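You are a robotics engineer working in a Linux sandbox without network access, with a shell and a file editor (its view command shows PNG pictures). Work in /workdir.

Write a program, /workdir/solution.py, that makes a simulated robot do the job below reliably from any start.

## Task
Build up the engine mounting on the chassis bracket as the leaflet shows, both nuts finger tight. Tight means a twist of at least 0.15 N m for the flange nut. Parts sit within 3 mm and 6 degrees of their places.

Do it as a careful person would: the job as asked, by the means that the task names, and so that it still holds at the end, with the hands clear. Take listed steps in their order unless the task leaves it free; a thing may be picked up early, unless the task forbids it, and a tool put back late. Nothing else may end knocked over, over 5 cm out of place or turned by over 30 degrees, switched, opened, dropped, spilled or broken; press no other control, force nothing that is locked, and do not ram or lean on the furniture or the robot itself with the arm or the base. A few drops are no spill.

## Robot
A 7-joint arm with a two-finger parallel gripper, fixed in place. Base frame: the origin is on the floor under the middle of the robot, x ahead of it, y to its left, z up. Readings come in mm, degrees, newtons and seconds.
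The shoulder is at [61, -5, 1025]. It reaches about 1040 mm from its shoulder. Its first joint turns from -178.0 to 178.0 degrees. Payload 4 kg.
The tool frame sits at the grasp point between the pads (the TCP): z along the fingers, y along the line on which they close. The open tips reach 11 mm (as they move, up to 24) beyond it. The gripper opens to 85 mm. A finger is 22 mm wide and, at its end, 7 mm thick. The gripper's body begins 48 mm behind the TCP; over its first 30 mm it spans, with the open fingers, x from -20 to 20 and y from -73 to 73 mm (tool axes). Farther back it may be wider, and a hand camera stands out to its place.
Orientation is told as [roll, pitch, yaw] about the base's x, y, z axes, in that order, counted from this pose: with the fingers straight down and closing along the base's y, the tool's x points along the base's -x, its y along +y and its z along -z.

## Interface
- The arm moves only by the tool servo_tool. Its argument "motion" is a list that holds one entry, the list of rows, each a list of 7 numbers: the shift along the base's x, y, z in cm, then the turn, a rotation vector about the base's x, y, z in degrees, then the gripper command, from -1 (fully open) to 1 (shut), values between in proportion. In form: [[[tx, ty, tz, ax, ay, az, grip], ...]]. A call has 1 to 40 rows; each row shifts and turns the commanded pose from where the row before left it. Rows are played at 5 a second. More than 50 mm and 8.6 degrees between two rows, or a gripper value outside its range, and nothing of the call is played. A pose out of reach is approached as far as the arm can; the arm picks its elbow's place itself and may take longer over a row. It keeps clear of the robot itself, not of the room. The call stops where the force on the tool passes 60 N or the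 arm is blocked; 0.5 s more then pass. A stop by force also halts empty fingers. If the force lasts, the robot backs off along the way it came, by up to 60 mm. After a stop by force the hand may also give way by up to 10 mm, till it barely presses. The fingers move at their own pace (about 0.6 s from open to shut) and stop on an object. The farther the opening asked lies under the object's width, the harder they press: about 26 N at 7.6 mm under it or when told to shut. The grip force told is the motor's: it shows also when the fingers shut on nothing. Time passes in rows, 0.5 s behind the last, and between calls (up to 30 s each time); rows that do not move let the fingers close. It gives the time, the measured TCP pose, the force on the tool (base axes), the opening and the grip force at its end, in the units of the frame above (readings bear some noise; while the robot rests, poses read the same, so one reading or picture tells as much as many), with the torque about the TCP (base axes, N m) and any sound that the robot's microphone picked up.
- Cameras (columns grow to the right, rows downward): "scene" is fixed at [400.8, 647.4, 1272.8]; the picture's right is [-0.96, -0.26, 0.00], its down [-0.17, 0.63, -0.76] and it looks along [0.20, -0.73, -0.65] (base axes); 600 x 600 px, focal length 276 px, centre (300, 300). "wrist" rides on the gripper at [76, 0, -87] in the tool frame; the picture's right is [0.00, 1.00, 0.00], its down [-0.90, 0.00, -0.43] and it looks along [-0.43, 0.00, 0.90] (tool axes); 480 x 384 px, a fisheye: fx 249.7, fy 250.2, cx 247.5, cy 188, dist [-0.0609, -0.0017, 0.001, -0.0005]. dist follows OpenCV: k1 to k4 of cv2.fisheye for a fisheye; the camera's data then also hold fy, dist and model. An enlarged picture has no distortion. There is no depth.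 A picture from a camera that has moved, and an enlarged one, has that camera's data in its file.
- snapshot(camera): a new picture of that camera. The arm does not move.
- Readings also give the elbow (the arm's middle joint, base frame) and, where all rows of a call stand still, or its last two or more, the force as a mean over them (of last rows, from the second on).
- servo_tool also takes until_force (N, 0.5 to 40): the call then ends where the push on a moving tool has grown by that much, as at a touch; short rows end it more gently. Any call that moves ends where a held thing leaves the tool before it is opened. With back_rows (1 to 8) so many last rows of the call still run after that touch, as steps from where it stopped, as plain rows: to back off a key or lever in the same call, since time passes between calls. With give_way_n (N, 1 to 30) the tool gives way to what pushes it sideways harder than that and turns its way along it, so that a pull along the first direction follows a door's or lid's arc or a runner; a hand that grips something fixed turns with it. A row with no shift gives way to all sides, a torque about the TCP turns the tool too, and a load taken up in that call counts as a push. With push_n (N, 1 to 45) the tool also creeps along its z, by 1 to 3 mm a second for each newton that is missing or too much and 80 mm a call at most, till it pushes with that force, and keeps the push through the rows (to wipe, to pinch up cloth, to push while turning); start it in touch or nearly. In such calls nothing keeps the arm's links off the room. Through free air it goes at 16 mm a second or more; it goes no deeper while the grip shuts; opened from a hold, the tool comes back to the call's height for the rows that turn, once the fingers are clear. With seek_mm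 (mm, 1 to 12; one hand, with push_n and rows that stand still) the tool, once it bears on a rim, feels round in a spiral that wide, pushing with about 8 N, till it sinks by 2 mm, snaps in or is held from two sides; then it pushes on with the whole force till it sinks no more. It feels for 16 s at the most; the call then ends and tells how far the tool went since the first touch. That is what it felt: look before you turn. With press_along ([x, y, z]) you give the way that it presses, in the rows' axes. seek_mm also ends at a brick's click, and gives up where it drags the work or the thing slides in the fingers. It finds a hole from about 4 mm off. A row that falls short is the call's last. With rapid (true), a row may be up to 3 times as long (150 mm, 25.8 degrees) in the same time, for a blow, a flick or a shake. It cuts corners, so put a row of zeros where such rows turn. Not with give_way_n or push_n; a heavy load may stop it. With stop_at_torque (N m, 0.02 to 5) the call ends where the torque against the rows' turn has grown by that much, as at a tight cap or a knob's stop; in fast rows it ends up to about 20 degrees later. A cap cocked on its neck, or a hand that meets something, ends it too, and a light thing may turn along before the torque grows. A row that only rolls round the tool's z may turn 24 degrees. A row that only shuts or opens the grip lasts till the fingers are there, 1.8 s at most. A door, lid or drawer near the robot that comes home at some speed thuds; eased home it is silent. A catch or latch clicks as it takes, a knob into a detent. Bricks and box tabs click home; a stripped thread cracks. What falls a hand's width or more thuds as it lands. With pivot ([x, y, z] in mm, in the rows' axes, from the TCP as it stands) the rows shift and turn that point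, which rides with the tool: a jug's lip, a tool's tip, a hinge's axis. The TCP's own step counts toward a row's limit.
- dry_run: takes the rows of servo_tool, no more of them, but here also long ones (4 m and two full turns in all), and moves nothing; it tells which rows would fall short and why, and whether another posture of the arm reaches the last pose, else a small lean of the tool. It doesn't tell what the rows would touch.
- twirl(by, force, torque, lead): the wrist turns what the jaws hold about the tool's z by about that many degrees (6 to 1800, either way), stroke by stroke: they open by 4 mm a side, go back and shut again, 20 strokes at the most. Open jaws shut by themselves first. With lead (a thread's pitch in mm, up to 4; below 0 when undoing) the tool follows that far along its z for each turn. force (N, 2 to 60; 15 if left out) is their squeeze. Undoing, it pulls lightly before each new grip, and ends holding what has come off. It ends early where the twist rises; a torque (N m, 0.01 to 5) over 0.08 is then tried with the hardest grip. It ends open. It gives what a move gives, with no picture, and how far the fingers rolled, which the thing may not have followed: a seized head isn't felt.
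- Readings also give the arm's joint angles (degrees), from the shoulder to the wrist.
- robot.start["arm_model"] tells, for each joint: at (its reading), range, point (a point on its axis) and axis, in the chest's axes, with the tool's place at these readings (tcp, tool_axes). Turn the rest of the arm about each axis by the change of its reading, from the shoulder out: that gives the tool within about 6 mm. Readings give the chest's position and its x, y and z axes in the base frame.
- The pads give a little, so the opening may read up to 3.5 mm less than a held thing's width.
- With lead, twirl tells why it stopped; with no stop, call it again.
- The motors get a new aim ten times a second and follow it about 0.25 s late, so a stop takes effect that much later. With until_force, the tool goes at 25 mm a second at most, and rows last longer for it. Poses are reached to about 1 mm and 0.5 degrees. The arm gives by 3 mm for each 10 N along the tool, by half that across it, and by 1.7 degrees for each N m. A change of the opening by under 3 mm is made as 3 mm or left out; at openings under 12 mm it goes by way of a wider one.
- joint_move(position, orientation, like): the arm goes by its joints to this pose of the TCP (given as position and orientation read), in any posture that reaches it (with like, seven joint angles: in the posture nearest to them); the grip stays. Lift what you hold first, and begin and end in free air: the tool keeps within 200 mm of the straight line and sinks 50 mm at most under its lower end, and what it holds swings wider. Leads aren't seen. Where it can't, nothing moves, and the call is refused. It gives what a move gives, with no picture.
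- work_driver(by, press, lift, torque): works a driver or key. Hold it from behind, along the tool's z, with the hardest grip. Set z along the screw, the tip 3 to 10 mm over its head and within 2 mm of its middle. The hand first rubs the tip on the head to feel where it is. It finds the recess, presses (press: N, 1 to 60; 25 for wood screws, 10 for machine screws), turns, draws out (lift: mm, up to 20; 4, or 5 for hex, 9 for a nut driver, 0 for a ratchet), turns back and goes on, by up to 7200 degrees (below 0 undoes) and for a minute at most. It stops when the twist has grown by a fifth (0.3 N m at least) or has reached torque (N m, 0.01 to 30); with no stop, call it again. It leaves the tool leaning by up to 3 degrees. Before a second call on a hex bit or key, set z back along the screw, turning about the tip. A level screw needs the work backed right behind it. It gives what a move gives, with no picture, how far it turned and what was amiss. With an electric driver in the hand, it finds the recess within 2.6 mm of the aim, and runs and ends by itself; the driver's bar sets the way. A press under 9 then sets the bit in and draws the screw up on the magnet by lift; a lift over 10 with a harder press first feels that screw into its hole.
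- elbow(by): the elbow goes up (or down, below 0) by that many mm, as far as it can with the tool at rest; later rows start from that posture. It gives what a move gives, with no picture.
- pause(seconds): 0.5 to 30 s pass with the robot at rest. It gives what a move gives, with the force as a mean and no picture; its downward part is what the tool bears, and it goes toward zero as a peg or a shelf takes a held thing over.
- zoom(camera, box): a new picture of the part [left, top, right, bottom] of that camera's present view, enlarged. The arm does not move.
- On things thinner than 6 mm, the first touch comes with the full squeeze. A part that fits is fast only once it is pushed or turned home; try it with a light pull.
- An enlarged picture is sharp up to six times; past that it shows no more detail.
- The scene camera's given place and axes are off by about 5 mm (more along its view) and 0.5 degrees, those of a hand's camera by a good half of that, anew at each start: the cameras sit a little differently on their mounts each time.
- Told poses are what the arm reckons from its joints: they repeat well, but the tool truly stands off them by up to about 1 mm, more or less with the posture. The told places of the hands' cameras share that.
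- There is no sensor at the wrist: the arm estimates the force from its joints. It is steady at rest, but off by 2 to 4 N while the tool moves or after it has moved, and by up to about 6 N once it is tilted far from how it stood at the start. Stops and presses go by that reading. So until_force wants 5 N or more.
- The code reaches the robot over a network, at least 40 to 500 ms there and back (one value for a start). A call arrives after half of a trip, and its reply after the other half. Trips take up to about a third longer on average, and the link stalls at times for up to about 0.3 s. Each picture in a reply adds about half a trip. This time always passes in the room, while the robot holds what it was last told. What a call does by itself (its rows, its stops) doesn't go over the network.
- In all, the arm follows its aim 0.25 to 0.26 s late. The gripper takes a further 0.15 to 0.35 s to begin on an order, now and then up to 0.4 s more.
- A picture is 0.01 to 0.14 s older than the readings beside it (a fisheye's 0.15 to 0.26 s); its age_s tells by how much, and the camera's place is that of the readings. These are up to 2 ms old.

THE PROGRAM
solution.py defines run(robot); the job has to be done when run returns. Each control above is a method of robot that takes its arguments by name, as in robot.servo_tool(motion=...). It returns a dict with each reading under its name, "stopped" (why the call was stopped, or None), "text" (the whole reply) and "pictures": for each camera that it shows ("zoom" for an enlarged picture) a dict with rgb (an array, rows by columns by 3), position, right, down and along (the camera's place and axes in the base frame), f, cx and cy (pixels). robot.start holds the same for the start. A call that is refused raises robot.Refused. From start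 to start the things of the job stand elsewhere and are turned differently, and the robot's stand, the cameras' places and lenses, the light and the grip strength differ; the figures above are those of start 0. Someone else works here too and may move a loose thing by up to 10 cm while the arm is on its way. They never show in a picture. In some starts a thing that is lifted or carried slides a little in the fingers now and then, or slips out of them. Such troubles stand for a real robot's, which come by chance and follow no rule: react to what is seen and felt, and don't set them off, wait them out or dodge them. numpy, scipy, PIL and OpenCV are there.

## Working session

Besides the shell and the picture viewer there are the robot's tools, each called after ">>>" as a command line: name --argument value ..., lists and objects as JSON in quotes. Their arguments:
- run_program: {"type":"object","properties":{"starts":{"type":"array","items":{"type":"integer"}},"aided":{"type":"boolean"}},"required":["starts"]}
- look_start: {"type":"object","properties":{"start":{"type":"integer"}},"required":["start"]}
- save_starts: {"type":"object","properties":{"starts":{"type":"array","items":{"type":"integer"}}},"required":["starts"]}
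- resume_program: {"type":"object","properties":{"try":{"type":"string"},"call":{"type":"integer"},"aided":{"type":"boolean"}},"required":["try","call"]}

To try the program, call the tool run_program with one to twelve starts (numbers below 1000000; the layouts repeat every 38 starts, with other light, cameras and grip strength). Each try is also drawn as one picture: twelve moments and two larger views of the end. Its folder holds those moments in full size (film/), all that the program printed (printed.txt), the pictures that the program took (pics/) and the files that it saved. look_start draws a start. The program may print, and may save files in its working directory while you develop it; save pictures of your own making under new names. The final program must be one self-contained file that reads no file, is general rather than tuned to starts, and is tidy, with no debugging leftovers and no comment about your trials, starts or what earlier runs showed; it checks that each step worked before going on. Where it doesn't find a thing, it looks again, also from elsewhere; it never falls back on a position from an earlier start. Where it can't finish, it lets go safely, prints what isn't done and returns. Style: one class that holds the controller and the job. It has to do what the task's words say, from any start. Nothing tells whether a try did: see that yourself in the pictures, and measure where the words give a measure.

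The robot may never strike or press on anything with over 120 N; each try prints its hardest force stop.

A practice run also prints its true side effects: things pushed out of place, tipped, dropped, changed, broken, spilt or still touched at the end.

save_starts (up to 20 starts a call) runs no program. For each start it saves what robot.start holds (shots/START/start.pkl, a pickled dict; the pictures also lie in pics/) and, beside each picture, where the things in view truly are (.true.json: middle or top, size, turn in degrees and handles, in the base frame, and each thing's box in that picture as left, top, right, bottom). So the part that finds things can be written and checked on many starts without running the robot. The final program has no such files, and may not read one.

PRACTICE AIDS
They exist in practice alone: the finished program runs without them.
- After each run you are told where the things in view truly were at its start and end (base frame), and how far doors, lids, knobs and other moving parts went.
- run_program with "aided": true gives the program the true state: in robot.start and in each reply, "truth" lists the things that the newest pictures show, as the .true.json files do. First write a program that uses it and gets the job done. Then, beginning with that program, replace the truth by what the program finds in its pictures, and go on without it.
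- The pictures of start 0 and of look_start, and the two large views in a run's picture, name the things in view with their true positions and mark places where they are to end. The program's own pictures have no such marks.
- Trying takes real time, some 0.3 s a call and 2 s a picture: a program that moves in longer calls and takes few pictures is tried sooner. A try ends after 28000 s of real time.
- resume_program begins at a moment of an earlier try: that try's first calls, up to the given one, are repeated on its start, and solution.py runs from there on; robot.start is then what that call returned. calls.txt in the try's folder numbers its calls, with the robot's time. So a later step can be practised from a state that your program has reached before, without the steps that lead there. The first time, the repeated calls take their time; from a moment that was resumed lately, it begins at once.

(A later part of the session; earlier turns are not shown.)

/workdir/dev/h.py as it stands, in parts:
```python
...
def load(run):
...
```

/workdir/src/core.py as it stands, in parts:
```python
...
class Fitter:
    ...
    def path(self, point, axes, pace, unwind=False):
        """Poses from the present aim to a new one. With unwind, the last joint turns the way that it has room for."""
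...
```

```bash
cd /workdir; cat > dev/trace.py <<'E'
import sys, json, glob, os, numpy as np
from PIL import Image
run=sys.argv[1]
calls={}
for l in open(f'{run}/calls.txt'):
    p=l.split()
    calls[int(p[0])]=(float(p[1]),p[3])
fs=sorted(glob.glob(f'{run}/pics/*_zoom.json'), key=lambda f:int(os.path.basename(f).split('_')[0]))
lo,hi=int(sys.argv[2]),int(sys.argv[3])
last=None
for f in fs:
    n=int(os.path.basename(f).split('_')[0])
    if not lo<=n<=hi: continue
    j=json.load(open(f))
    w,h=Image.open(f[:-5]+'.png').size
    ray=np.array(j['along'])+np.array(j['right'])*(w/2-j['cx'])/j['f']+np.array(j['down'])*(h/2-j['cy'])/j['f']
    e=np.array(j['position'])
    s=e+ray*(730-e[2])/ray[2]
    if j['f']<520 :
        if last is not None and np.linalg.norm(e-last)<60: continue
        last=e
        print(n,calls.get(n-1,('?',))[0],'sweep eye',e.round())
    else:
        last=None
        print(n,calls.get(n-1,('?',))[0],'   CLOSE f',round(j['f']),'eye',e.round(),'spot',s[:2].round())
E
python3 dev/trace.py runs/049_start31 0 700
```

```text
5 8.2 sweep eye [ 303.  320. 1206.]
15 31.9 sweep eye [ 520.  248. 1092.]
24 38.4 sweep eye [ 645.  128. 1091.]
34 48.0 sweep eye [ 644.  218. 1091.]
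44 55.5 sweep eye [ 469.  368. 1092.]
54 63.3 sweep eye [ 396.  366. 1092.]
67 85.4 sweep eye [499. 333. 962.]
76 125.3 sweep eye [603. 223. 962.]
84 145.5 sweep eye [ 764.  153. 1048.]
94 161.9    CLOSE f 980 eye [831. 155. 866.] spot [772. 132.]
103 174.0    CLOSE f 789 eye [832. 154. 834.] spot [772. 132.]
109 188.9    CLOSE f 789 eye [640. 186. 930.] spot [553. 272.]
114 194.9    CLOSE f 789 eye [644. 186. 928.] spot [550. 270.]
120 201.7    CLOSE f 789 eye [645. 188. 928.] spot [548. 271.]
130 210.2    CLOSE f 1271 eye [647. 179. 941.] spot [586. 239.]
131 210.6    CLOSE f 1409 eye [647. 179. 941.] spot [565. 260.]
135 226.2 sweep eye [ 520.  249. 1091.]
145 244.0 sweep eye [ 343.  308. 1049.]
155 262.7    CLOSE f 967 eye [407. 352. 858.] spot [361. 295.]
164 272.2    CLOSE f 784 eye [407. 351. 827.] spot [362. 296.]
170 278.2    CLOSE f 783 eye [566. 263. 922.] spot [464. 361.]
173 280.7    CLOSE f 784 eye [565. 262. 922.] spot [464. 360.]
180 299.6    CLOSE f 1279 eye [566. 262. 940.] spot [504. 321.]
181 301.1    CLOSE f 1398 eye [566. 262. 940.] spot [482. 343.]
184 306.2 sweep eye [ 520.  248. 1091.]
194 321.9 sweep eye [ 832.  136. 1048.]
204 343.1    CLOSE f 1306 eye [861. 117. 928.] spot [858. 118.]
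211 348.3    CLOSE f 977 eye [862. 116. 882.] spot [858. 118.]
217 353.3    CLOSE f 977 eye [597. 234. 977.] spot [590. 233.]
221 365.6    CLOSE f 969 eye [597. 233. 977.] spot [589. 233.]
228 379.8    CLOSE f 1310 eye [647. 179. 940.] spot [578. 247.]
229 380.1    CLOSE f 1400 eye [647. 179. 940.] spot [564. 261.]
232 382.8 sweep eye [ 520.  248. 1091.]
251 406.8 sweep eye [ 681.   78. 1048.]
259 422.4 sweep eye [ 803. -102. 1048.]
269 439.5 sweep eye [ 888.   49. 1049.]
279 465.8 sweep eye [ 779.  244. 1049.]
290 485.1 sweep eye [ 563.  455. 1049.]
299 526.6 sweep eye [ 346.  483. 1048.]
308 542.1    CLOSE f 1304 eye [247. 476. 929.] spot [250. 479.]
315 559.9    CLOSE f 1014 eye [245. 479. 886.] spot [247. 479.]
319 564.7    CLOSE f 1152 eye [249. 469. 991.] spot [250. 478.]
322 598.4    CLOSE f 1023 eye [129. 494. 990.] spot [256. 477.]
325 602.5    CLOSE f 1017 eye [353. 407. 990.] spot [246. 481.]
328 607.2    CLOSE f 1341 eye [291. 582. 990.] spot [248. 473.]
332 611.4 sweep eye [ 520.  248. 1092.]
340 648.2 sweep eye [ 397.  366. 1091.]
350 685.0    CLOSE f 1165 eye [356. 283. 969.] spot [362. 289.]
353 686.0    CLOSE f 1028 eye [258. 355. 968.] spot [357. 293.]
355 698.4    CLOSE f 1017 eye [426. 184. 968.] spot [365. 285.]
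358 699.5    CLOSE f 1330 eye [441. 368. 968.] spot [365. 293.]
362 702.4    CLOSE f 1165 eye [ 502.  310. 1000.] spot [510. 315.]
365 714.4    CLOSE f 1020 eye [ 416.  395. 1000.] spot [517. 308.]
367 716.7    CLOSE f 1033 eye [557. 200. 999.] spot [505. 323.]
370 717.8    CLOSE f 1339 eye [600. 379. 999.] spot [502. 310.]
374 732.9    CLOSE f 1151 eye [ 586.  226. 1000.] spot [595. 230.]
377 736.6    CLOSE f 1020 eye [519. 328. 999.] spot [600. 222.]
380 739.8    CLOSE f 1143 eye [467. 174. 999.] spot [603. 234.]
383 773.9    CLOSE f 1021 eye [616. 108. 999.] spot [592. 240.]
387 777.4 sweep eye [ 470.  367. 1092.]
396 796.8 sweep eye [ 521.  249. 1091.]
404 832.9 sweep eye [ 645.  128. 1091.]
414 850.9    CLOSE f 1152 eye [748. 125. 968.] spot [755. 125.]
417 853.6    CLOSE f 1036 eye [706. 239. 969.] spot [754. 131.]
420 854.6    CLOSE f 1160 eye [620. 102. 969.] spot [750. 124.]
423 865.2    CLOSE f 1126 eye [750.   3. 990.] spot [756. 121.]
427 868.1 sweep eye [ 644.  218. 1092.]
436 878.4    CLOSE f 1152 eye [ 606.  238. 1007.] spot [616. 241.]
439 886.5    CLOSE f 1036 eye [ 540.  339. 1006.] spot [622. 231.]
442 888.6    CLOSE f 1160 eye [ 488.  185. 1006.] spot [628. 246.]
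445 891.7    CLOSE f 1016 eye [ 637.  119. 1006.] spot [612. 254.]
449 894.3 sweep eye [ 499.  255. 1049.]
457 909.0 sweep eye [ 681.   78. 1048.]
465 924.0 sweep eye [ 804. -101. 1048.]
474 948.1 sweep eye [ 888.   49. 1048.]
485 993.0 sweep eye [ 779.  245. 1048.]
495 1009.0 sweep eye [ 562.  456. 1048.]
503 1029.3 sweep eye [ 346.  483. 1048.]
513 1071.0    CLOSE f 1174 eye [352. 537. 858.] spot [240. 472.]
516 1075.5    CLOSE f 1151 eye [246. 470. 990.] spot [249. 478.]
519 1109.2    CLOSE f 1031 eye [128. 493. 990.] spot [255. 476.]
521 1111.4    CLOSE f 1015 eye [352. 408. 990.] spot [245. 481.]
524 1115.2    CLOSE f 1339 eye [290. 580. 990.] spot [247. 473.]
528 1122.1 sweep eye [ 522.  247. 1090.]
536 1157.1 sweep eye [ 397.  366. 1091.]
545 1193.5    CLOSE f 1151 eye [366. 295. 968.] spot [371. 302.]
548 1196.1    CLOSE f 1034 eye [267. 365. 968.] spot [366. 305.]
550 1196.9    CLOSE f 1021 eye [436. 195. 968.] spot [373. 297.]
553 1210.8    CLOSE f 1339 eye [451. 378. 968.] spot [375. 306.]
557 1216.4    CLOSE f 1151 eye [352. 269. 968.] spot [357. 276.]
560 1219.5    CLOSE f 1028 eye [254. 342. 968.] spot [352. 279.]
562 1222.0    CLOSE f 1026 eye [420. 168. 968.] spot [360. 271.]
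565 1252.9    CLOSE f 1345 eye [438. 352. 968.] spot [360. 280.]
568 1255.6    CLOSE f 1152 eye [504. 309. 999.] spot [510. 315.]
571 1256.7    CLOSE f 1026 eye [418. 395. 999.] spot [517. 309.]
573 1270.3    CLOSE f 1023 eye [558. 200. 999.] spot [506. 324.]
577 1274.3    CLOSE f 1330 eye [601. 379. 998.] spot [503. 309.]
580 1278.9    CLOSE f 1155 eye [ 583.  229. 1006.] spot [591. 234.]
583 1313.1    CLOSE f 1020 eye [ 516.  330. 1005.] spot [599. 223.]
586 1316.9    CLOSE f 1160 eye [ 464.  176. 1006.] spot [604. 239.]
589 1319.5    CLOSE f 1016 eye [ 614.  112. 1006.] spot [588. 246.]
593 1331.7 sweep eye [ 592.  258. 1048.]
602 1348.2    CLOSE f 1151 eye [ 593.  233. 1022.] spot [602. 238.]
605 1351.9    CLOSE f 1028 eye [ 526.  334. 1022.] spot [613. 221.]
608 1355.7    CLOSE f 1146 eye [ 474.  180. 1022.] spot [622. 247.]
611 1359.8    CLOSE f 1011 eye [ 624.  116. 1022.] spot [596. 259.]
614 1389.5 sweep eye [ 521.  246. 1091.]
624 1428.1    CLOSE f 1152 eye [ 253.  462. 1000.] spot [255. 472.]
627 1431.8    CLOSE f 1028 eye [134. 488. 999.] spot [265. 471.]
629 1435.4    CLOSE f 1021 eye [356. 399. 999.] spot [247. 478.]
632 1439.2    CLOSE f 1345 eye [ 298.  574. 1000.] spot [252. 464.]
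635 1473.7 sweep eye [ 522.  247. 1091.]
644 1490.0 sweep eye [ 645.  127. 1091.]
653 1501.1    CLOSE f 1152 eye [584. 228. 999.] spot [592. 232.]
656 1531.2    CLOSE f 1027 eye [517. 330. 999.] spot [597. 225.]
659 1534.8    CLOSE f 1160 eye [ 465.  175. 1000.] spot [601. 236.]
662 1537.3    CLOSE f 1033 eye [615. 110. 999.] spot [590. 241.]
664 1538.1    CLOSE f 1155 eye [504. 307. 999.] spot [512. 313.]
668 1550.3    CLOSE f 1032 eye [420. 394. 999.] spot [519. 308.]
670 1552.6    CLOSE f 1029 eye [558. 197. 999.] spot [507. 322.]
673 1553.6    CLOSE f 1339 eye [603. 376. 999.] spot [504. 309.]
676 1566.7    CLOSE f 1152 eye [742. 119. 968.] spot [751. 121.]
679 1570.5    CLOSE f 1026 eye [702. 233. 968.] spot [748. 126.]
682 1575.0    CLOSE f 1160 eye [614.  95. 969.] spot [744. 120.]
685 1609.5    CLOSE f 1128 eye [745.  -4. 989.] spot [750. 115.]
689 1614.8 sweep eye [ 645.  216. 1091.]
699 1656.9    CLOSE f 1152 eye [ 607.  236. 1006.] spot [615. 241.]
```

View /workdir/runs/049_start31/film.png

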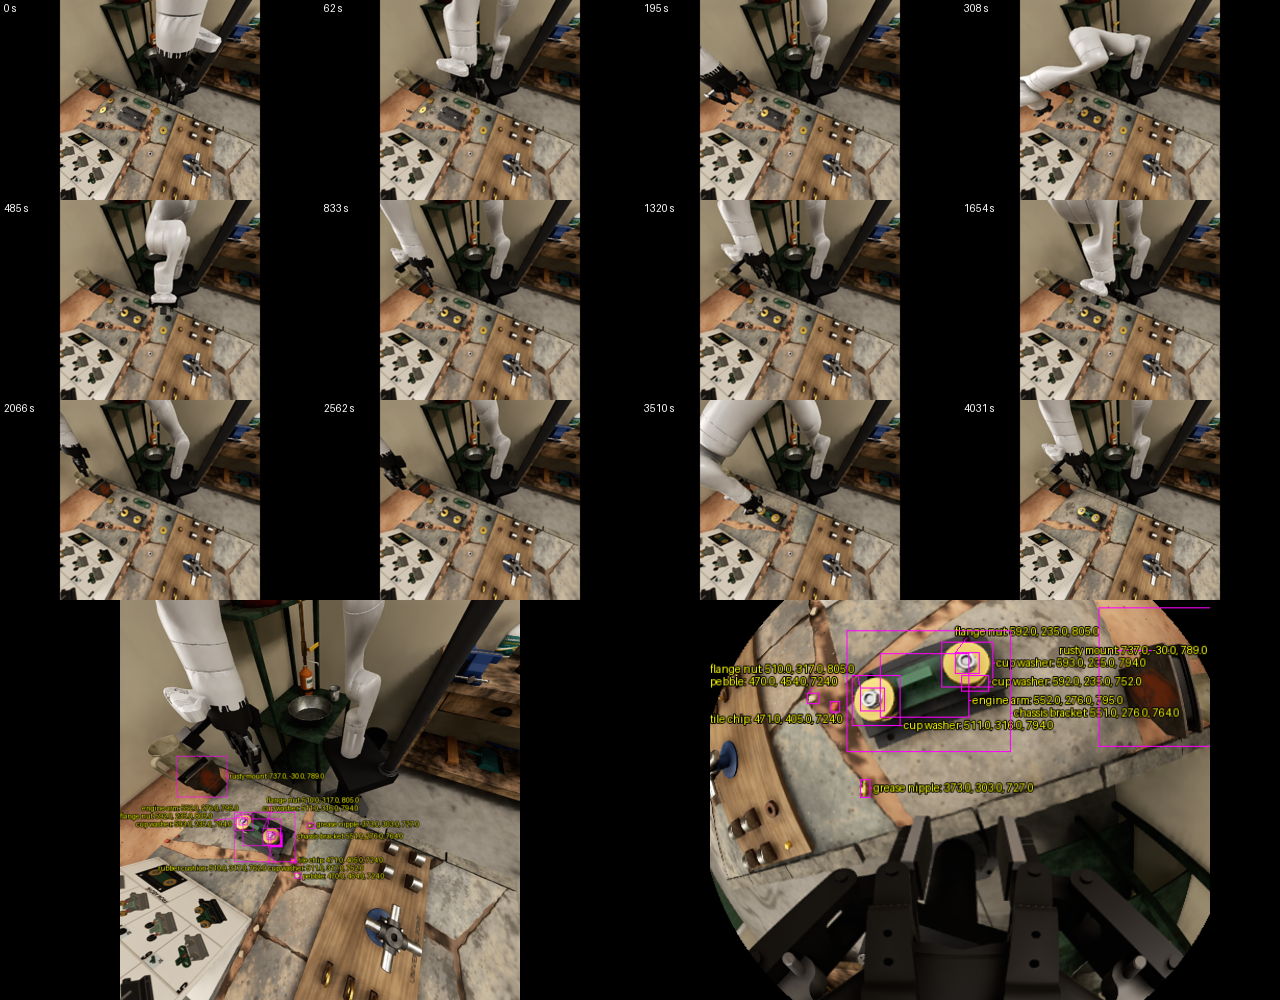

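```bash
cd /workdir; python3 dev/trace.py runs/049_start31 700 1500 | awk '{ if ($3=="CLOSE") printf "%s %s C f%s eye %s %s %s spot %s %s %s\n",$1,$2,$5,$7,$8,$9,$11,$12,$13; else print }' | cut -c1-80 | awk 'NR%1==0' | head -175; cat > dev/mont.py <<'E'
import sys, cv2, numpy as np
run=sys.argv[1]; ns=[int(a) for a in sys.argv[2:]]
ims=[]
for n in ns:
    im=cv2.resize(cv2.imread(f'{run}/pics/{n:03d}_zoom.png'),(320,320))
    cv2.putText(im,str(n),(4,18),0,0.6,(0,255,255),2); ims.append(im)
while len(ims)%4: ims.append(np.zeros_like(ims[0]))
cv2.imwrite('/tmp/m.png',np.vstack([np.hstack(ims[i:i+4]) for i in range(0,len(ims),4)]))
E
python3 dev/mont.py runs/049_start31 308 315 319 322 513 516 519 521 545 548 593 602
```

```text
702 1659.5 C f1038 eye [ 542. 337. spot spot [623. 231.]
705 1662.5 C f1143 eye [ 489. 183. spot spot [629. 247.]
708 1677.1 C f1021 eye [ 638. 117. spot spot [613. 254.]
711 1683.2 sweep eye [ 471.  365. 1091.]
721 1701.8 sweep eye [ 397.  364. 1092.]
730 1739.0 C f1151 eye [365. 294. 968.] spot [371. 302.] 
733 1741.7 C f1034 eye [266. 364. 968.] spot [366. 305.] 
735 1742.3 C f1021 eye [436. 194. 968.] spot [373. 297.] 
738 1752.9 C f1339 eye [450. 378. 968.] spot [374. 305.] 
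741 1755.6 C f1148 eye [350. 268. 968.] spot [357. 276.] 
744 1756.6 C f1031 eye [254. 341. 968.] spot [352. 279.] 
746 1767.0 C f1018 eye [420. 167. 968.] spot [360. 271.] 
749 1770.7 C f1339 eye [438. 351. 967.] spot [361. 279.] 
753 1775.5 sweep eye [ 231.  481. 1048.]
763 1816.5 C f1238 eye [174. 503. 898.] spot [252. 477.] 
774 1859.7 C f1144 eye [244. 467. 990.] spot [246. 478.] 
777 1863.6 C f1027 eye [125. 490. 990.] spot [251. 477.] 
779 1889.0 C f1016 eye [349. 405. 990.] spot [242. 481.] 
782 1892.7 C f1339 eye [286. 580. 990.] spot [244. 474.] 
785 1896.5 sweep eye [ 522.  247. 1091.]
794 1929.8 sweep eye [ 397.  365. 1090.]
803 1946.2 C f1148 eye [365. 294. 968.] spot [371. 302.] 
806 1948.7 C f1034 eye [267. 364. 968.] spot [366. 304.] 
808 1960.4 C f1014 eye [436. 194. 968.] spot [374. 297.] 
811 1964.8 C f1339 eye [450. 377. 968.] spot [374. 305.] 
814 1969.5 C f1148 eye [351. 268. 968.] spot [357. 276.] 
817 1973.5 C f1022 eye [254. 341. 968.] spot [353. 280.] 
819 2003.5 C f1018 eye [419. 167. 968.] spot [359. 271.] 
822 2008.0 C f1339 eye [437. 351. 967.] spot [360. 280.] 
826 2011.0 C f1148 eye [503. 308. 999.] spot [510. 316.] 
829 2023.8 C f1028 eye [417. 394. 998.] spot [517. 309.] 
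831 2026.2 C f1009 eye [557. 198. 998.] spot [506. 324.] 
834 2029.9 C f1339 eye [600. 377. 998.] spot [503. 310.] 
837 2033.2 C f1151 eye [ 584. 227. spot spot [591. 234.]
840 2065.7 C f1021 eye [ 516. 328. spot spot [598. 223.]
843 2068.9 C f1141 eye [ 465. 174. spot spot [604. 238.]
846 2071.5 C f1018 eye [ 614. 109. spot spot [588. 245.]
849 2082.5 sweep eye [ 471.  364. 1090.]
858 2093.8 sweep eye [ 521.  245. 1091.]
868 2129.7 C f1148 eye [ 252. 460. spot spot [255. 473.]
871 2143.8 C f1027 eye [134. 486. 999.] spot [264. 470.] 
873 2146.6 C f1003 eye [356. 396. 999.] spot [247. 478.] 
876 2152.6 C f1335 eye [297. 570. 999.] spot [252. 464.] 
879 2156.6 sweep eye [ 646.  124. 1090.]
888 2172.5 C f1151 eye [749. 121. 968.] spot [756. 125.] 
891 2180.2 C f1026 eye [708. 235. 968.] spot [755. 130.] 
894 2183.9 C f1158 eye [621. 97. 968.] spot [751. 125.] 
897 2190.6 C f1135 eye [752. -1. 991.] spot [756. 121.] 
901 2196.2 sweep eye [ 645.  215. 1091.]
910 2216.1 C f1151 eye [607. 235. 999.] spot [615. 242.] 
913 2220.0 C f1037 eye [540. 336. 999.] spot [620. 234.] 
916 2224.8 C f1160 eye [488. 182. 998.] spot [623. 245.] 
919 2228.7 C f1012 eye [637. 117. 998.] spot [612. 251.] 
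922 2262.8 sweep eye [ 228.  482. 1048.]
932 2280.5 C f1285 eye [284. 445. 917.] spot [244. 480.] 
937 2287.4 C f990 eye [286. 446. 875.] spot [246. 479.] 
942 2325.1 C f990 eye [545. 277. 970.] spot [485. 337.] 
944 2327.3 C f982 eye [545. 277. 970.] spot [486. 337.] 
946 2329.1 C f978 eye [543. 281. 970.] spot [485. 335.] 
952 2366.9 C f1409 eye [518. 304. 989.] spot [507. 320.] 
955 2370.2 C f978 eye [541. 282. 970.] spot [486. 342.] 
959 2373.1 C f1411 eye [527. 303. 988.] spot [504. 319.] 
962 2386.7 C f985 eye [550. 279. 969.] spot [480. 341.] 
964 2388.9 C f985 eye [550. 279. 979.] spot [477. 343.] 
972 2429.1 C f1149 eye [351. 284. 988.] spot [359. 292.] 
975 2433.3 C f1038 eye [251. 355. 989.] spot [361. 289.] 
977 2435.1 C f1015 eye [422. 186. 988.] spot [355. 295.] 
980 2439.6 C f1339 eye [435. 370. 988.] spot [355. 289.] 
983 2470.2 sweep eye [ 520.  247. 1092.]
992 2480.9 C f1149 eye [365. 294. 977.] spot [373. 300.] 
995 2509.7 C f1020 eye [267. 364. 977.] spot [372. 301.] 
997 2512.3 C f1020 eye [436. 193. 977.] spot [373. 299.] 
1001 2515.3 C f1339 eye [451. 378. 977.] spot [374. 301.] 
1004 2518.5 C f1149 eye [ 246. 466. spot spot [251. 475.]
1007 2531.3 C f1020 eye [ 127. 491. spot spot [261. 474.]
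1009 2532.1 C f1024 eye [ 351. 404. spot spot [243. 480.]
1012 2534.7 C f1339 eye [ 290. 577. spot spot [247. 467.]
1015 2548.3 sweep eye [ 395.  366. 1092.]
1024 2564.8 C f1163 eye [356. 286. 978.] spot [364. 292.] 
1027 2568.6 C f1024 eye [258. 357. 977.] spot [363. 293.] 
1029 2570.7 C f1020 eye [427. 186. 977.] spot [364. 291.] 
1032 2573.9 C f1339 eye [442. 370. 977.] spot [364. 293.] 
1036 2609.0 C f1152 eye [ 501. 310. spot spot [510. 315.]
1039 2610.1 C f1028 eye [ 415. 396. spot spot [517. 308.]
1041 2612.2 C f1023 eye [ 555. 200. spot spot [505. 324.]
1044 2623.3 C f1330 eye [ 598. 380. spot spot [502. 310.]
1047 2627.7 C f1149 eye [ 581. 230. spot spot [591. 234.]
1050 2631.5 C f1028 eye [ 514. 331. spot spot [598. 223.]
1053 2634.6 C f1137 eye [ 462. 176. spot spot [604. 238.]
1056 2664.1 C f1024 eye [ 612. 112. spot spot [588. 246.]
1059 2667.1 sweep eye [ 520.  248. 1091.]
1069 2683.7 sweep eye [ 469.  367. 1092.]
1078 2697.4 sweep eye [ 644.  128. 1092.]
1088 2708.2 C f1152 eye [742. 119. 969.] spot [750. 121.] 
1091 2715.9 C f1023 eye [701. 234. 969.] spot [748. 125.] 
1094 2718.1 C f1157 eye [614. 96. 969.] spot [745. 119.] 
1097 2721.2 C f1134 eye [743. -3. 990.] spot [750. 115.] 
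1100 2723.3 sweep eye [ 643.  217. 1092.]
1109 2738.3 C f1152 eye [605. 236. 999.] spot [615. 241.] 
1112 2749.7 C f1022 eye [539. 338. 999.] spot [621. 233.] 
1115 2752.3 C f1151 eye [ 486. 185. spot spot [625. 245.]
1118 2764.3 C f1020 eye [635. 119. 999.] spot [613. 250.] 
1121 2768.5 sweep eye [ 498.  254. 1049.]
1129 2777.8 sweep eye [ 680.   77. 1048.]
1137 2787.6 sweep eye [ 802. -102. 1048.]
1147 2810.7 sweep eye [ 887.   48. 1048.]
1157 2830.9 sweep eye [ 778.  244. 1048.]
1167 2843.2 sweep eye [ 562.  455. 1048.]
1175 2851.2 sweep eye [ 346.  482. 1048.]
1184 2869.8 C f1149 eye [704. 289. 990.] spot [713. 294.] 
1187 2874.0 C f1028 eye [636. 389. 991.] spot [716. 290.] 
1190 2876.6 C f1155 eye [585. 235. 991.] spot [718. 296.] 
1193 2887.0 C f1021 eye [735. 171. 990.] spot [711. 299.] 
1196 2891.4 sweep eye [ 703.  313. 1048.]
1205 2907.5 C f1253 eye [776. 316. 905.] spot [708. 293.] 
1211 2914.7 C f949 eye [776. 318. 860.] spot [707. 292.] 
1216 2921.6 C f948 eye [560. 265. 956.] spot [469. 354.] 
1219 2926.6 C f953 eye [560. 268. 956.] spot [468. 355.] 
1225 2939.4 C f1314 eye [566. 260. 940.] spot [498. 327.] 
1226 2939.9 C f1409 eye [566. 260. 940.] spot [484. 341.] 
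1230 2946.3 sweep eye [ 520.  248. 1092.]
1239 2954.4 sweep eye [ 771.  277. 1049.]
1248 2971.6 C f1102 eye [823. 272. 893.] spot [780. 256.] 
1251 2977.3 sweep eye [ 617.  436. 1048.]
1260 2992.3 C f1076 eye [693. 442. 881.] spot [630. 418.] 
1266 3005.8 C f827 eye [693. 442. 842.] spot [630. 418.] 
1271 3013.8 C f834 eye [641. 187. 936.] spot [550. 274.] 
1276 3017.0 C f844 eye [639. 187. 939.] spot [553. 271.] 
1281 3021.6 C f835 eye [640. 188. 939.] spot [552. 271.] 
1290 3039.4 C f1275 eye [647. 179. 939.] spot [583. 242.] 
1291 3041.0 C f1407 eye [647. 179. 940.] spot [564. 261.] 
1294 3047.0 sweep eye [ 520.  248. 1092.]
1303 3060.5 sweep eye [ 748.  219. 1049.]
1312 3075.7 C f1088 eye [818. 220. 880.] spot [754. 197.] 
1320 3088.6 C f827 eye [817. 221. 842.] spot [754. 197.] 
1326 3092.3 C f827 eye [558. 268. 936.] spot [470. 355.] 
1328 3095.8 C f835 eye [557. 269. 937.] spot [471. 355.] 
1334 3099.5 C f1275 eye [565. 261. 940.] spot [500. 325.] 
1335 3099.8 C f1407 eye [565. 261. 940.] spot [481. 343.] 
1338 3112.5 sweep eye [ 521.  248. 1091.]
1347 3126.6 sweep eye [ 448.  198. 1048.]
1356 3140.7 sweep eye [510. 122. 906.]
1368 3159.2 sweep eye [607. 221. 952.]
1386 3188.5 sweep eye [ 520.  248. 1091.]
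1395 3203.4 sweep eye [ 586.  118. 1048.]
1404 3215.5 C f1068 eye [628. 164. 873.] spot [590. 96.] 
1412 3230.3 C f827 eye [629. 163. 835.] spot [590. 96.] 
1417 3237.0 C f834 eye [646. 180. 931.] spot [542. 282.] 
1422 3240.2 C f834 eye [647. 180. 932.] spot [543. 282.] 
1429 3247.9 C f1143 eye [647. 179. 940.] spot [574. 252.] 
1430 3248.3 C f1407 eye [647. 179. 940.] spot [564. 261.] 
1433 3261.0 sweep eye [ 521.  248. 1091.]
1442 3273.9 sweep eye [ 275.  390. 1048.]
1451 3290.8 C f1068 eye [371. 378. 874.] spot [293. 378.] 
1457 3297.9 C f836 eye [370. 378. 836.] spot [293. 378.] 
1462 3307.7 C f834 eye [566. 261. 931.] spot [463. 363.] 
1466 3313.9 C f835 eye [564. 262. 931.] spot [462. 364.] 
1471 3320.5 C f827 eye [564. 261. 930.] spot [459. 363.] 
1479 3328.2 C f1158 eye [565. 261. 940.] spot [492. 333.] 
1480 3328.4 C f1409 eye [565. 261. 940.] spot [482. 343.] 
1483 3331.1 sweep eye [ 521.  249. 1092.]
1492 3351.0 sweep eye [ 341.  456. 1050.]
```

View /tmp/m.png

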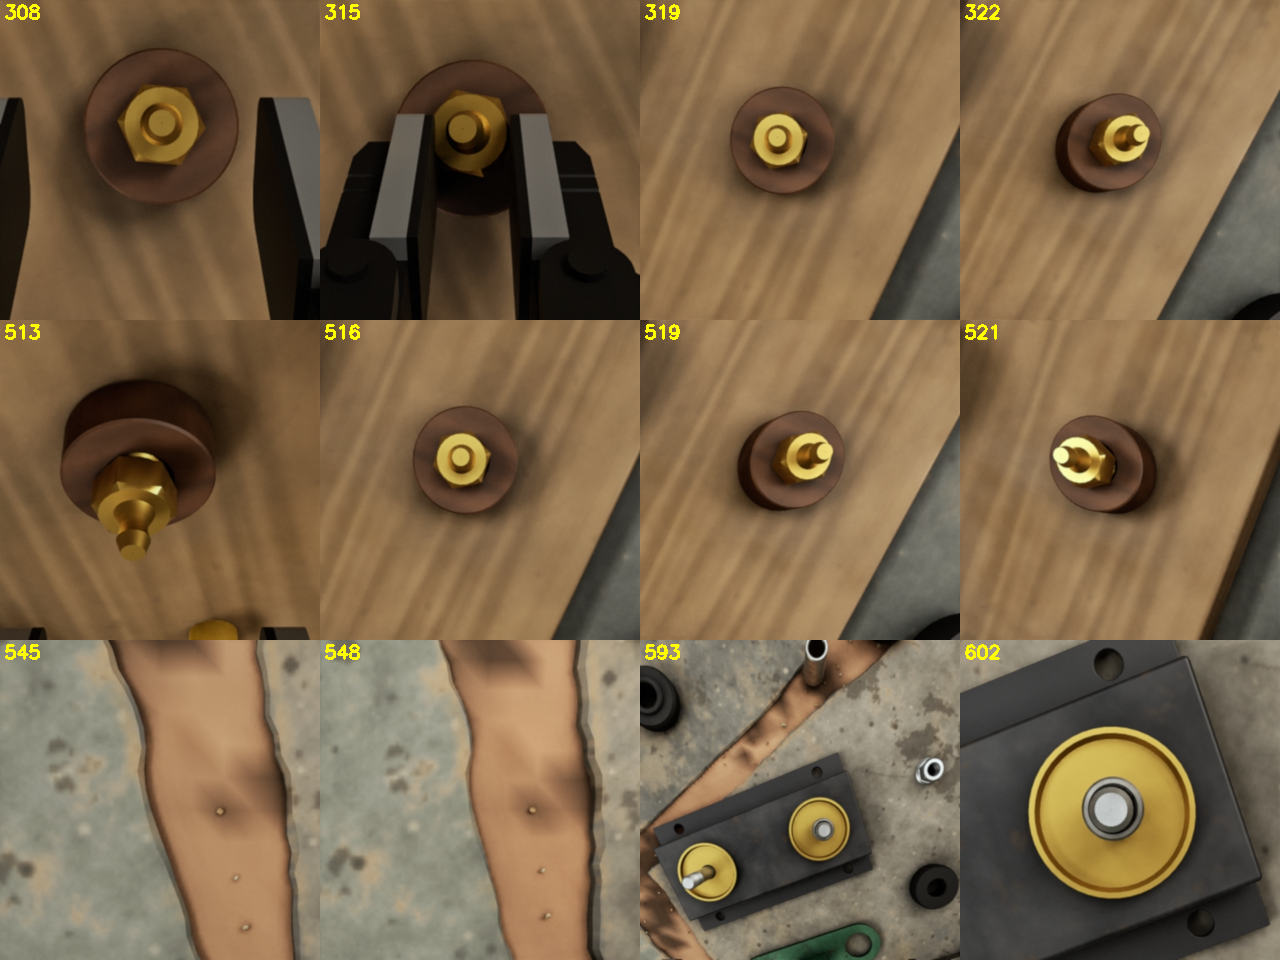

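```bash
cd /workdir; cat dev/h.py; echo -----; cat dev/h2.py; echo -----; cat dev/mk.sh; echo -----; cat dev/ed.py; echo -----; cat dev/scans.py | head -60; ls src
```

```text
import sys,pickle,time,numpy as np,cv2
sys.path.insert(0,'/workdir/dev'); sys.path.insert(0,'/workdir/src')
from geo import montage
import core
from core import *
np.set_printoptions(suppress=True,linewidth=200,precision=2)
STARTS=(0,1,2,3,4,5,6,12,14,15,19)
class R: pass
def fitter(s):
    r=R(); r.start=pickle.load(open(f'/workdir/shots/{s}/start.pkl','rb')); return Fitter(r)
def survey(s,cal=True):
    f=fitter(s); L=pickle.load(open(f'/workdir/runs/010_start{s}/log.pkl','rb'))
    f.middle,f.inward=L['middle'],L['inward']; f.level=f.middle[2]
    P=[p for pair in L['pairs'] for side in pair for p in side]; low=[p for side in L['low'] for p in side]
    if cal:
        x=pickle.load(open('/workdir/dev/cal.pkl','rb'))[s]; f.mount_error,f.level=x[:6],x[6]; f.middle[2]=f.level
        for p in P+low: f.place_camera(p,f.mount_error)
    return f,L,P,low
def draw(f,kind,place,axes,p,size=240,r=42,label=''):
    pts,_=f.visible_creases(kind,place,axes,p)
    mid=place+axes[:,2]*{'sleeve':25,'stud':45,'foot':15}.get(kind,8)
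    c=f.project(p,mid); k=size/(2*r*p['K'][0,0]/np.linalg.norm(mid-p['eye']))
    M=np.array([[k,0,size/2-k*c[0]],[0,k,size/2-k*c[1]]])
    im=cv2.warpAffine(p['rgb'],M,(size,size),flags=cv2.INTER_CUBIC)
    for q in f.project(p,place+pts@axes.T)@M[:,:2].T+M[:,2]: cv2.circle(im,tuple(np.round(q*8).astype(int)),4,(255,0,255),-1,cv2.LINE_AA,3)
    cv2.putText(im,label,(2,14),0,0.45,(0,255,0),1)
    return im

def load(run):
    import os
    d=f'/workdir/runs/{run}/'; L=pickle.load(open(d+'log.pkl','rb'))
    if os.path.exists(d+'items.pkl'):
        for k in('scans','fits','exams','diffs'): L[k]=[]
        with open(d+'items.pkl','rb') as fh:
            while fh.peek(1):
                k,v=pickle.load(fh); L[k+'s'].append(v)
    return L
-----
from h import *
def items(run):
    L={k:[] for k in('scans','fits','exams','diffs')}
    with open(f'/workdir/runs/{run}/items.pkl','rb') as fh:
        while fh.peek(1):
            k,v=pickle.load(fh)
            if k in('exam','fit'): L[k+'s'].append(v)
    return L
def overlay(f,r,p,label,size=300):
    im=cv2.resize(p['rgb'],(size,size),interpolation=cv2.INTER_AREA); k=size/np.array(p['rgb'].shape[1::-1])
    pts,_=f.visible_creases(r.kind,r.place,r.axes,p)
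    for q in (f.project(p,r.place+pts@r.axes.T)+.5)*k-.5: cv2.circle(im,tuple(np.round(q*8).astype(int)),4,(255,0,255),-1,cv2.LINE_AA,3)
    cv2.putText(im,label,(2,14),0,0.5,(0,255,0),1); return im
-----
#!/bin/bash
cat /workdir/src/core.py /workdir/src/dbg.py $@ > /workdir/solution.py
python -c "import ast;ast.parse(open('/workdir/solution.py').read())"
-----
class Ed:
    def __init__(self,p): self.p=p; self.s=open(p).read()
    def rep(self,a,b):
        assert self.s.count(a)==1,(self.s.count(a),a)
        self.s=self.s.replace(a,b)
    def between(self,a,b,new):
        assert self.s.count(a)==1,(self.s.count(a),a)
        i=self.s.index(a); j=self.s.index(b,i+1) if b else len(self.s)
        self.s=self.s[:i]+new+self.s[j:]
    def save(self): open(self.p,'w').write(self.s)
-----
from h import *
run=sys.argv[1]
L=load(run)
print(len(L['scans']))
ims=[]
for i in map(int,sys.argv[2:]):
    s=L['scans'][i][0]; im=np.hstack([s[1]['rgb'],s[0]['rgb'],s[2]['rgb']]); cv2.putText(im,str(i),(5,30),0,1,(0,255,0),2); ims.append(im)
montage(ims,2,scale=0.66)
core.py
dbg.py
```

```bash
cd /workdir; cat src/debug.py 2>/dev/null | head -170; head -50 runs/048_start29/printed.txt | cut -c1-260; ls runs/048_start29
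```

```text
[11] bracket 718.6 0.74 136.0 [550.55 276.35]
[81] detect foot(-2,-138)0.87 rubber_up(52,128)0.84 cup_up(-122,121)0.90 cup_down(-235,59)0.97 cup_down(248,-46)0.96 rubber_up(130,120)0.81 rubber_down(249,-126)0.88 nut(-149,17)0.79 sleeve(-44,102)0.83 nut(218,192)0.66 sleeve(-148,-130)0.62
[81] level 720.1 [-0.05  0.47 -1.27  0.19  0.07  0.19] ([592.1, 234.5, 748.1], 0.72) ([510.1, 316.5, 748.1], 0.73)
[81] STATE 68 look_for cup up
[117] detect cup_up(-123,121)0.98 rubber_up(52,128)0.87 cup_down(-236,59)0.96 rubber_up(130,120)0.81 rubber_down(-239,-31)0.86 sleeve(-44,102)0.83 nut(-149,17)0.72
[117] plan cup up [723.1 278.5 720.1] tilt 0.0 reach 723 twist -23 (5, 56, 16)
[131]   fit0 cup up 0.93 shift [-0.15 -0.32 -0.01] turn [0. 0. 0.] w 72.0
[131]   fit1 cup up 0.64 shift [ 2.06 -0.27  0.18] turn [0. 0. 0.] w 72.0
[143]   jaws 0 55.9 39.2 [1.5, 0.5, 2.6]
[143]   fit2 cup up 0.89 shift [0.16 0.18 0.01] turn [0. 0. 0.] w 55.9
[145] STATE 89 before put_on cup up
[145] placing 0.0 lean 5.0
[145]   route 11 bow -0.0 top 123.63
[151]   fit3 cup up 0.9 shift [ 0.06 -0.05 -0.29] turn [ 0.01  0.11 -0.  ] w 55.9
[154]   fit4 cup up 0.9 shift [-0.15  0.42 -0.26] turn [-0. -0. -0.] w 55.9
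[161] gap 0.24 [0.4, -0.4, 2.3] stopped in row 27: the force on the tool changed by as much as was asked; the commanded pose now lies on the row's line, as far along as the tool got
[163]   jaws 68.9 69.7 0.1 [0.6, -0.3, 2.3]
[167]   fit5 cup up 0.9 shift [-0.42  0.02 -0.55] turn [0. 0. 0.] w 69.7
[167] sits cup up 0 28 True
[167]   fit6 stud 0.83 shift [-0.05 -0.08  0.  ] turn [0. 0. 0.] w 69.7
[176] STATE 112 look_for cup up
[182] detect foot(-1,-138)0.89 cup_down(248,-46)0.95 cup_up(154,-126)0.87 rubber_up(131,120)0.78 rubber_down(249,-126)0.89 rubber_down(-238,-31)0.83 nut(-149,17)0.78 sleeve(-148,-130)0.76
[196] detect foot(-1,-138)0.85 cup_up(154,-127)0.95 cup_down(248,-46)0.97 rubber_down(249,-126)0.88
[196] plan cup up [351.53 292.53 720.1 ] tilt 0.0 reach 418 twist 5 (0, 56, 16)
[210]   fit7 cup up 0.9 shift [-0.09  0.13 -0.  ] turn [0. 0. 0.] w 72.3
[210]   fit8 cup up 0.52 shift [2.64 0.2  0.  ] turn [0. 0. 0.] w 72.3
[221]   jaws 0 55.1 39.8 [0.8, -0.2, 3.5]
[221]   fit9 cup up 0.87 shift [0.26 0.03 0.  ] turn [0. 0. 0.] w 55.1
[223] STATE 141 before put_on cup up
[223] placing 0.0 lean 0.14
[223]   route 14 bow 47.91 top 122.12
[229]   fit10 cup up 0.88 shift [ 0.56  0.21 -0.38] turn [0.01 0.06 0.  ] w 55.1
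[236]   fit11 cup up 0.88 shift [-0.22  0.46  0.12] turn [-0.07  0.11  0.  ] w 55.1
[239]   fit12 cup up 0.87 shift [-0.11 -0.62 -0.23] turn [ 0.08 -0.05 -0.  ] w 55.1
[252] gap 0.39 [0.5, 0.6, 2.6] stopped in row 26: the force on the tool changed by as much as was asked; the commanded pose now lies on the row's line, as far along as the tool got
[254]   jaws 68.1 68.1 0.1 [0.7, 0.7, 2.4]
[258]   fit13 cup up 0.89 shift [ 0.78  0.39 -0.1 ] turn [0. 0. 0.] w 70.7
[258] sits cup up 1 28 True
[258]   fit14 stud 0.81 shift [ 0.22 -0.16 -0.  ] turn [0. 0. 0.] w 70.7
[267] STATE 173 look_for sleeve
[274] detect rubber_up(52,128)0.87 cup_down(-236,59)0.97 rubber_up(130,120)0.82 rubber_down(-239,-31)0.88 sleeve(-44,102)0.89 nut(-149,17)0.81 nut(218,192)0.63
[274] plan sleeve [653.11 319.25 720.1 ] tilt 0.0 reach 678 twist 1 (0, 18, 16)
[288]   fit15 sleeve 0.84 shift [-0.21 -0.07  0.  ] turn [0. 0. 0.] w 34.1
[288]   fit16 sleeve 0.83 shift [-0.23 -0.06  0.  ] turn [0. 0. 0.] w 34.1
[300]   jaws 0 17.7 40.0 [1.6, 0.8, 2.7]
[300]   fit17 sleeve 0.84 shift [-0.16  0.52 -0.  ] turn [0. 0. 0.] w 17.7
[302] STATE 194 before put_on sleeve
[302] placing 15.0 lean 0.14
[302]   route 10 bow -0.0 top 148.0
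[308]   fit18 sleeve 0.85 shift [ 0.67  0.16 -0.73] turn [-0.13 -0.06  0.  ] w 17.7
calls.txt
film
film.png
items.pkl
log.pkl
pics
printed.txt
solution.py
states.pkl
```

```bash
cd /workdir; cat src/dbg.py; cat dev/weak2.py; ls runs | sed 's/_start.*//' | uniq -c | tail -30 | xargs; df -h /workdir | tail -1
```

```text
import sys, pickle, time, traceback, copy, base64
np.set_printoptions(suppress=True, linewidth=200, precision=2)


USUAL = {"stopped", "time", "position", "orientation", "force", "mean force", "ft_torque", "gripper_width", "grip_force", "joint angles", "elbow",
         "chest position", "chest axes", "fingers rolled", "strokes", "taken", "text", "pictures", "truth"}


class Counted:
    def __init__(self, robot):
        self.inner, self.start, self.Refused, self.calls = robot, robot.start, robot.Refused, 0

    def __getattr__(self, name):
        method = getattr(self.inner, name)

        def call(**k):
            self.calls += 1
            r = method(**k)
            extra = {a: b for a, b in r.items() if a not in USUAL and not any(w in a for w in ("joints allow", "times; it has", "stopped in row", "stops so far"))}
            if extra:
                print("[extra]", name, extra)
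            return r
        return call


class Debug(Fitter):
    shots, fits, scans, states = [], [], [], {}

    def snapshot_state(self, label):
        state = {k: copy.deepcopy(v) for k, v in vars(self).items() if k not in ("robot", "candidates", "reading", "relief", "parts", "studs", "held", "built", "views", "built_before") and not callable(v)}
        state["lens"] = {k: (v[..., :0] if k == "rgb" else v) for k, v in self.lens.items()}
        state["relief"] = cv2.imencode(".png", np.clip(self.relief, 0, 255).astype(np.uint8))[1].tobytes()
        for k in ("parts", "studs", "built"):
            state[k] = [copy.deepcopy(vars(p)) for p in getattr(self, k)]
        state["held"] = copy.deepcopy(vars(self.held)) if self.held else None
        self.states[self.robot.calls] = state
        self.note("STATE", self.robot.calls, label)

    def put_on(self, number):
        self.snapshot_state("before put_on " + self.held.kind)
        r = super().put_on(number)
        if not r:
            self.note("FAIL put_on", self.held.kind)
        return r

    def look_closer(self, doubts):
        self.note("FAIL doubts", len(doubts), *[(p.place[:2].round().tolist(), round(p.score, 2)) for p in doubts if p.score > 0.33])
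        return super().look_closer(doubts)

    def look_for(self, kind):
        self.snapshot_state("look_for " + kind)
        return super().look_for(kind)

    def sits(self, *a):
        r = super().sits(*a)
        self.note("sits", *a, r)
        return r

    summary = []

    def note(self, *values):
        if str(values[0]).split()[0] in ("DONE", "DROPPED", "FAIL") or values[0] == "gap" and values[1] > 2.8 or values[0] == "sits" and not values[-1]:
            self.summary.append(" ".join(str(np.round(v)) if isinstance(v, (float, np.ndarray)) else str(v) for v in values[:3 - (values[0] == "gap")]))
        print(f"[{self.reading['time']:.0f}]", *[np.round(v, 2) if isinstance(v, (float, np.ndarray)) else v for v in values])

    def let_go(self):
        p = self.in_room(self.held)
        if apart(p.place, self.middle) < 70:
            self.note("gap", p.place[2] - self.level - (STUD_END if p.kind == "nut" else KINDS[p.kind].seat), self.reading["force"], self.reading["stopped"])
        super().let_go()

    def twirl(self, number, height, by, torque):
        z = self.grasp_pose(Part("nut", self.seat("nut", number, height).place, EYE), 7, 21, 0)[0][2]
        r = super().twirl(number, height, by, torque)
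        self.note("twirl", z - self.position[2] + 15, "torque for" if r[1] else None, r[0], self.width)
        return r

    def stand_back(self):
        self.note("DONE" if len(self.built) == 13 else "FAIL", len(self.built))
        super().stand_back()

    def play(self, poses, rest, **options):
        try:
            ok = super().play(poses, rest, **options)
        except Dropped:
            self.note("DROPPED", self.held.kind, self.position - self.middle)
            raise
        if not ok and not (options.get("until_force") and "as much as was asked" in str(self.reading["stopped"])):
            self.note("  short", poses[-1][0], self.position, self.reading["stopped"], self.reading["joint angles"], self.reading["force"])
        return ok

    def jaws(self, opening):
        super().jaws(opening)
        self.note("  jaws", opening, self.width, self.reading["grip_force"], self.reading["force"])

    def best_bracket(self, pictures, around):
        r = super().best_bracket(pictures, around)
        self.note("bracket", self.level, *r)
        return r

    def survey(self):
        r = super().survey()
        self.note("level", self.level, self.mount_error, *[(s.place.round(1).tolist(), round(s.score, 2)) for s in self.studs])
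        return r

    def detect(self, pictures, grid):
        r = super().detect(pictures, grid)
        self.note("detect", " ".join(f"{p.kind.replace(' ', '_')}({(p.place - self.middle) @ self.sideways:.0f},{(p.place - self.middle) @ self.inward:.0f}){p.score:.2f}" for p in r))
        return r

    def stereo(self, *a, **k):
        r = super().stereo(*a, **k)
        self.dump("scan", r)
        return r

    def plan_grasp(self, part):
        r = super().plan_grasp(part)
        if not r:
            self.note("FAIL no plan", part.kind, part.place, part.tilt)
            return r
        self.note("plan", part.kind, part.place, "tilt", part.tilt, "reach", round(apart(part.place, self.shoulder)), "twist", round(wrap(self.heading(r[2]) - self.azimuth(part.place))),
                  (round(float(np.degrees(np.arcsin(r[2][2, 0])))), *r[4:]))
        return r

    exams, diffs = [], []

    def truth(self, name):
        word = {"c": "cup washer", "r": "rubber cushion", "s": "sleeve", "n": "flange nut", "f": "engine arm"}[name[0]]
        return [{k: v for k, v in t.items() if k not in ("box", "size")} for t in self.robot.snapshot(camera="wrist").get("truth", []) if word in str(t.get("name"))] if "truth" in self.robot.start or "truth" in self.reading else []

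    def find_pose(self, name, spot, pictures):
        self.quiet, t = True, time.time()
        r = super().find_pose(name, spot, pictures)
        self.quiet = False
        truth = []
        self.note(f"exam{len(self.exams)}", name, spot, "->", r.centre, "tilt", r.tilt, "score", r.score, "cpu", time.time() - t, *[t for t in truth if apart(t["centre"], r.centre) < 60])
        self.exams.append(self.dump("exam", (name, spot, pictures, vars(r), truth, len(self.built))))
        return r

    def changes(self, before, after, reach):
        r = super().changes(before, after, reach)
        self.note(f"changes{len(self.diffs)}", *[a.round() for a in r])
        self.diffs.append(self.dump("diff", (before, after)))
        return r

    def set_down(self):
        self.note("set_down", self.origin[0], "lean", np.degrees(np.arcsin(self.origin[1][2, 0])), "tilt", np.degrees(np.arccos(np.clip((self.origin[1] @ self.held.axes)[2, 2], -1, 1))))
        super().set_down()

    quiet = False

    def plan_placing(self, goal):
        r = super().plan_placing(goal)
        self.note("placing", wrap(r - self.stud_heading()), "lean", np.degrees(np.arccos(np.clip(-self.held.axes[2, 2], -1, 1))))
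        return r

    def route(self, point, axes, pace):
        r = super().route(point, axes, pace)
        if self.held and len(r[0]) > 4:
            mid = r[0][len(r[0]) // 2] - r[0][0]
            self.note("  route", len(r[0]), "bow", mid @ flat(bearing(point - self.aim) + 90), "top", r[0][:, 2].max() - self.level)
        return r

    def unflip_wrist(self):
        if self.flipped:
            self.note("unflip", self.reading["joint angles"])
        super().unflip_wrist()

    def close_up(self, point, radius):
        p = super().close_up(point, radius)
        p["close"] = True
        return p

    def fit(self, part, pictures, shifts, turns=()):
        r = super().fit(part, pictures, shifts, turns)
        if pictures and pictures[0].get("close") and not self.quiet:
            pictures[0]["built"] = len(self.built)
            turn = Rotation.from_matrix(r.axes @ part.axes.T).as_rotvec(degrees=True)
            self.note(f"  fit{len(self.fits)}", part.kind, r.score, "shift", (r.place - part.place) @ self.axes, "turn", turn @ self.axes, "w", self.width)
            self.fits.append(self.dump("fit", (vars(part), vars(r), pictures, np.array(shifts), np.array(turns))))
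        return r

    def dump(self, kind, item):
        with open("items.pkl", "ab") as out:
            pickle.dump((kind, item), out)

    def save(self):
        pickle.dump(self.states, open("states.pkl", "wb"))
        state = {k: v for k, v in vars(self).items() if k not in ("robot", "candidates", "lens", "reading", "views") and not callable(v)}
        for k in ("parts", "studs", "built"):
            state[k] = [vars(p) for p in state.get(k, [])]
        state["held"] = vars(self.held) if self.held else None
        pickle.dump(dict(state=state), open("log.pkl", "wb"))


def run(robot):
    f = Debug(Counted(robot))
    try:
        f.job()
    except Exception:
        print("[FAIL]", traceback.format_exc().strip().splitlines()[-1] if isinstance(sys.exc_info()[1], Stuck) else traceback.format_exc())
        f.summary.append(repr(sys.exc_info()[1]))
    print(" " * 2500)
    f.save()
from h import *
import collections
D=pickle.load(open('/tmp/w1.pkl','rb'))+pickle.load(open('/tmp/w2.pkl','rb'))
def merge(found,low):
    found=[x for x in found if x[0].score>KINDS[x[0].kind].least-low]
    parts=[]
    for x in sorted(found,key=lambda x:-x[0].score*(1+FAV.get(x[0].kind,0))-KINDS[x[0].kind].radius/50-(x[0].score>KINDS[x[0].kind].least)):
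        if all(apart(x[0].place,o[0].place)>KINDS[o[0].kind].radius for o in parts): parts.append(x)
    return parts
FAV={'cup up':0.07,'rubber up':0.2}
ims=[]
truth={}
for run,j,m,s,n,found in D:
    if j==9:
        truth[run]=[x[0] for x in merge([(Part(**a),b,c,d) for a,b,c,d in found if b>0.42],0)]
        print(run,sorted((p.kind,round(p.score,2)) for p in truth[run]))
for run,j,m,s,n,found in D:
    for p,ring,rel,im in merge([(Part(**a),b,c,d) for a,b,c,d in found],0.3):
        t=[o for o in truth[run] if apart(o.place,p.place)<5 and o.kind==p.kind]
        if not t and (p.score>KINDS[p.kind].least-0.3) and ('rubber' in p.kind or 'cup' in p.kind or p.score>0.42):
            im=(255*(im/255)**0.6).astype(np.uint8)
            cv2.putText(im,f"{run[-2:]}.{j} {p.kind}",(1,10),0,0.36,(0,255,0),1); cv2.putText(im,f"{p.score:.2f} r{ring:.2f} h{rel:.0f}",(1,116),0,0.4,(0,255,255),1)
            ims.append((p.kind,-p.score,im))
ims.sort(key=lambda e:e[:2]); print(collections.Counter(e[0] for e in ims))
montage([e[2] for e in ims][:160],16)
1 018 6 019 8 020 1 021 1 022 1 023 1 024 1 025 1 026 1 027 1 028 8 029 12 030 10 031 10 032 1 034 1 035 10 036 3 038 1 039 4 040 4 041 10 042 1 043 1 044 1 045 10 046 1 047 10 048 10 049
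/dev/vda        252G   31G   51G  38% /
```

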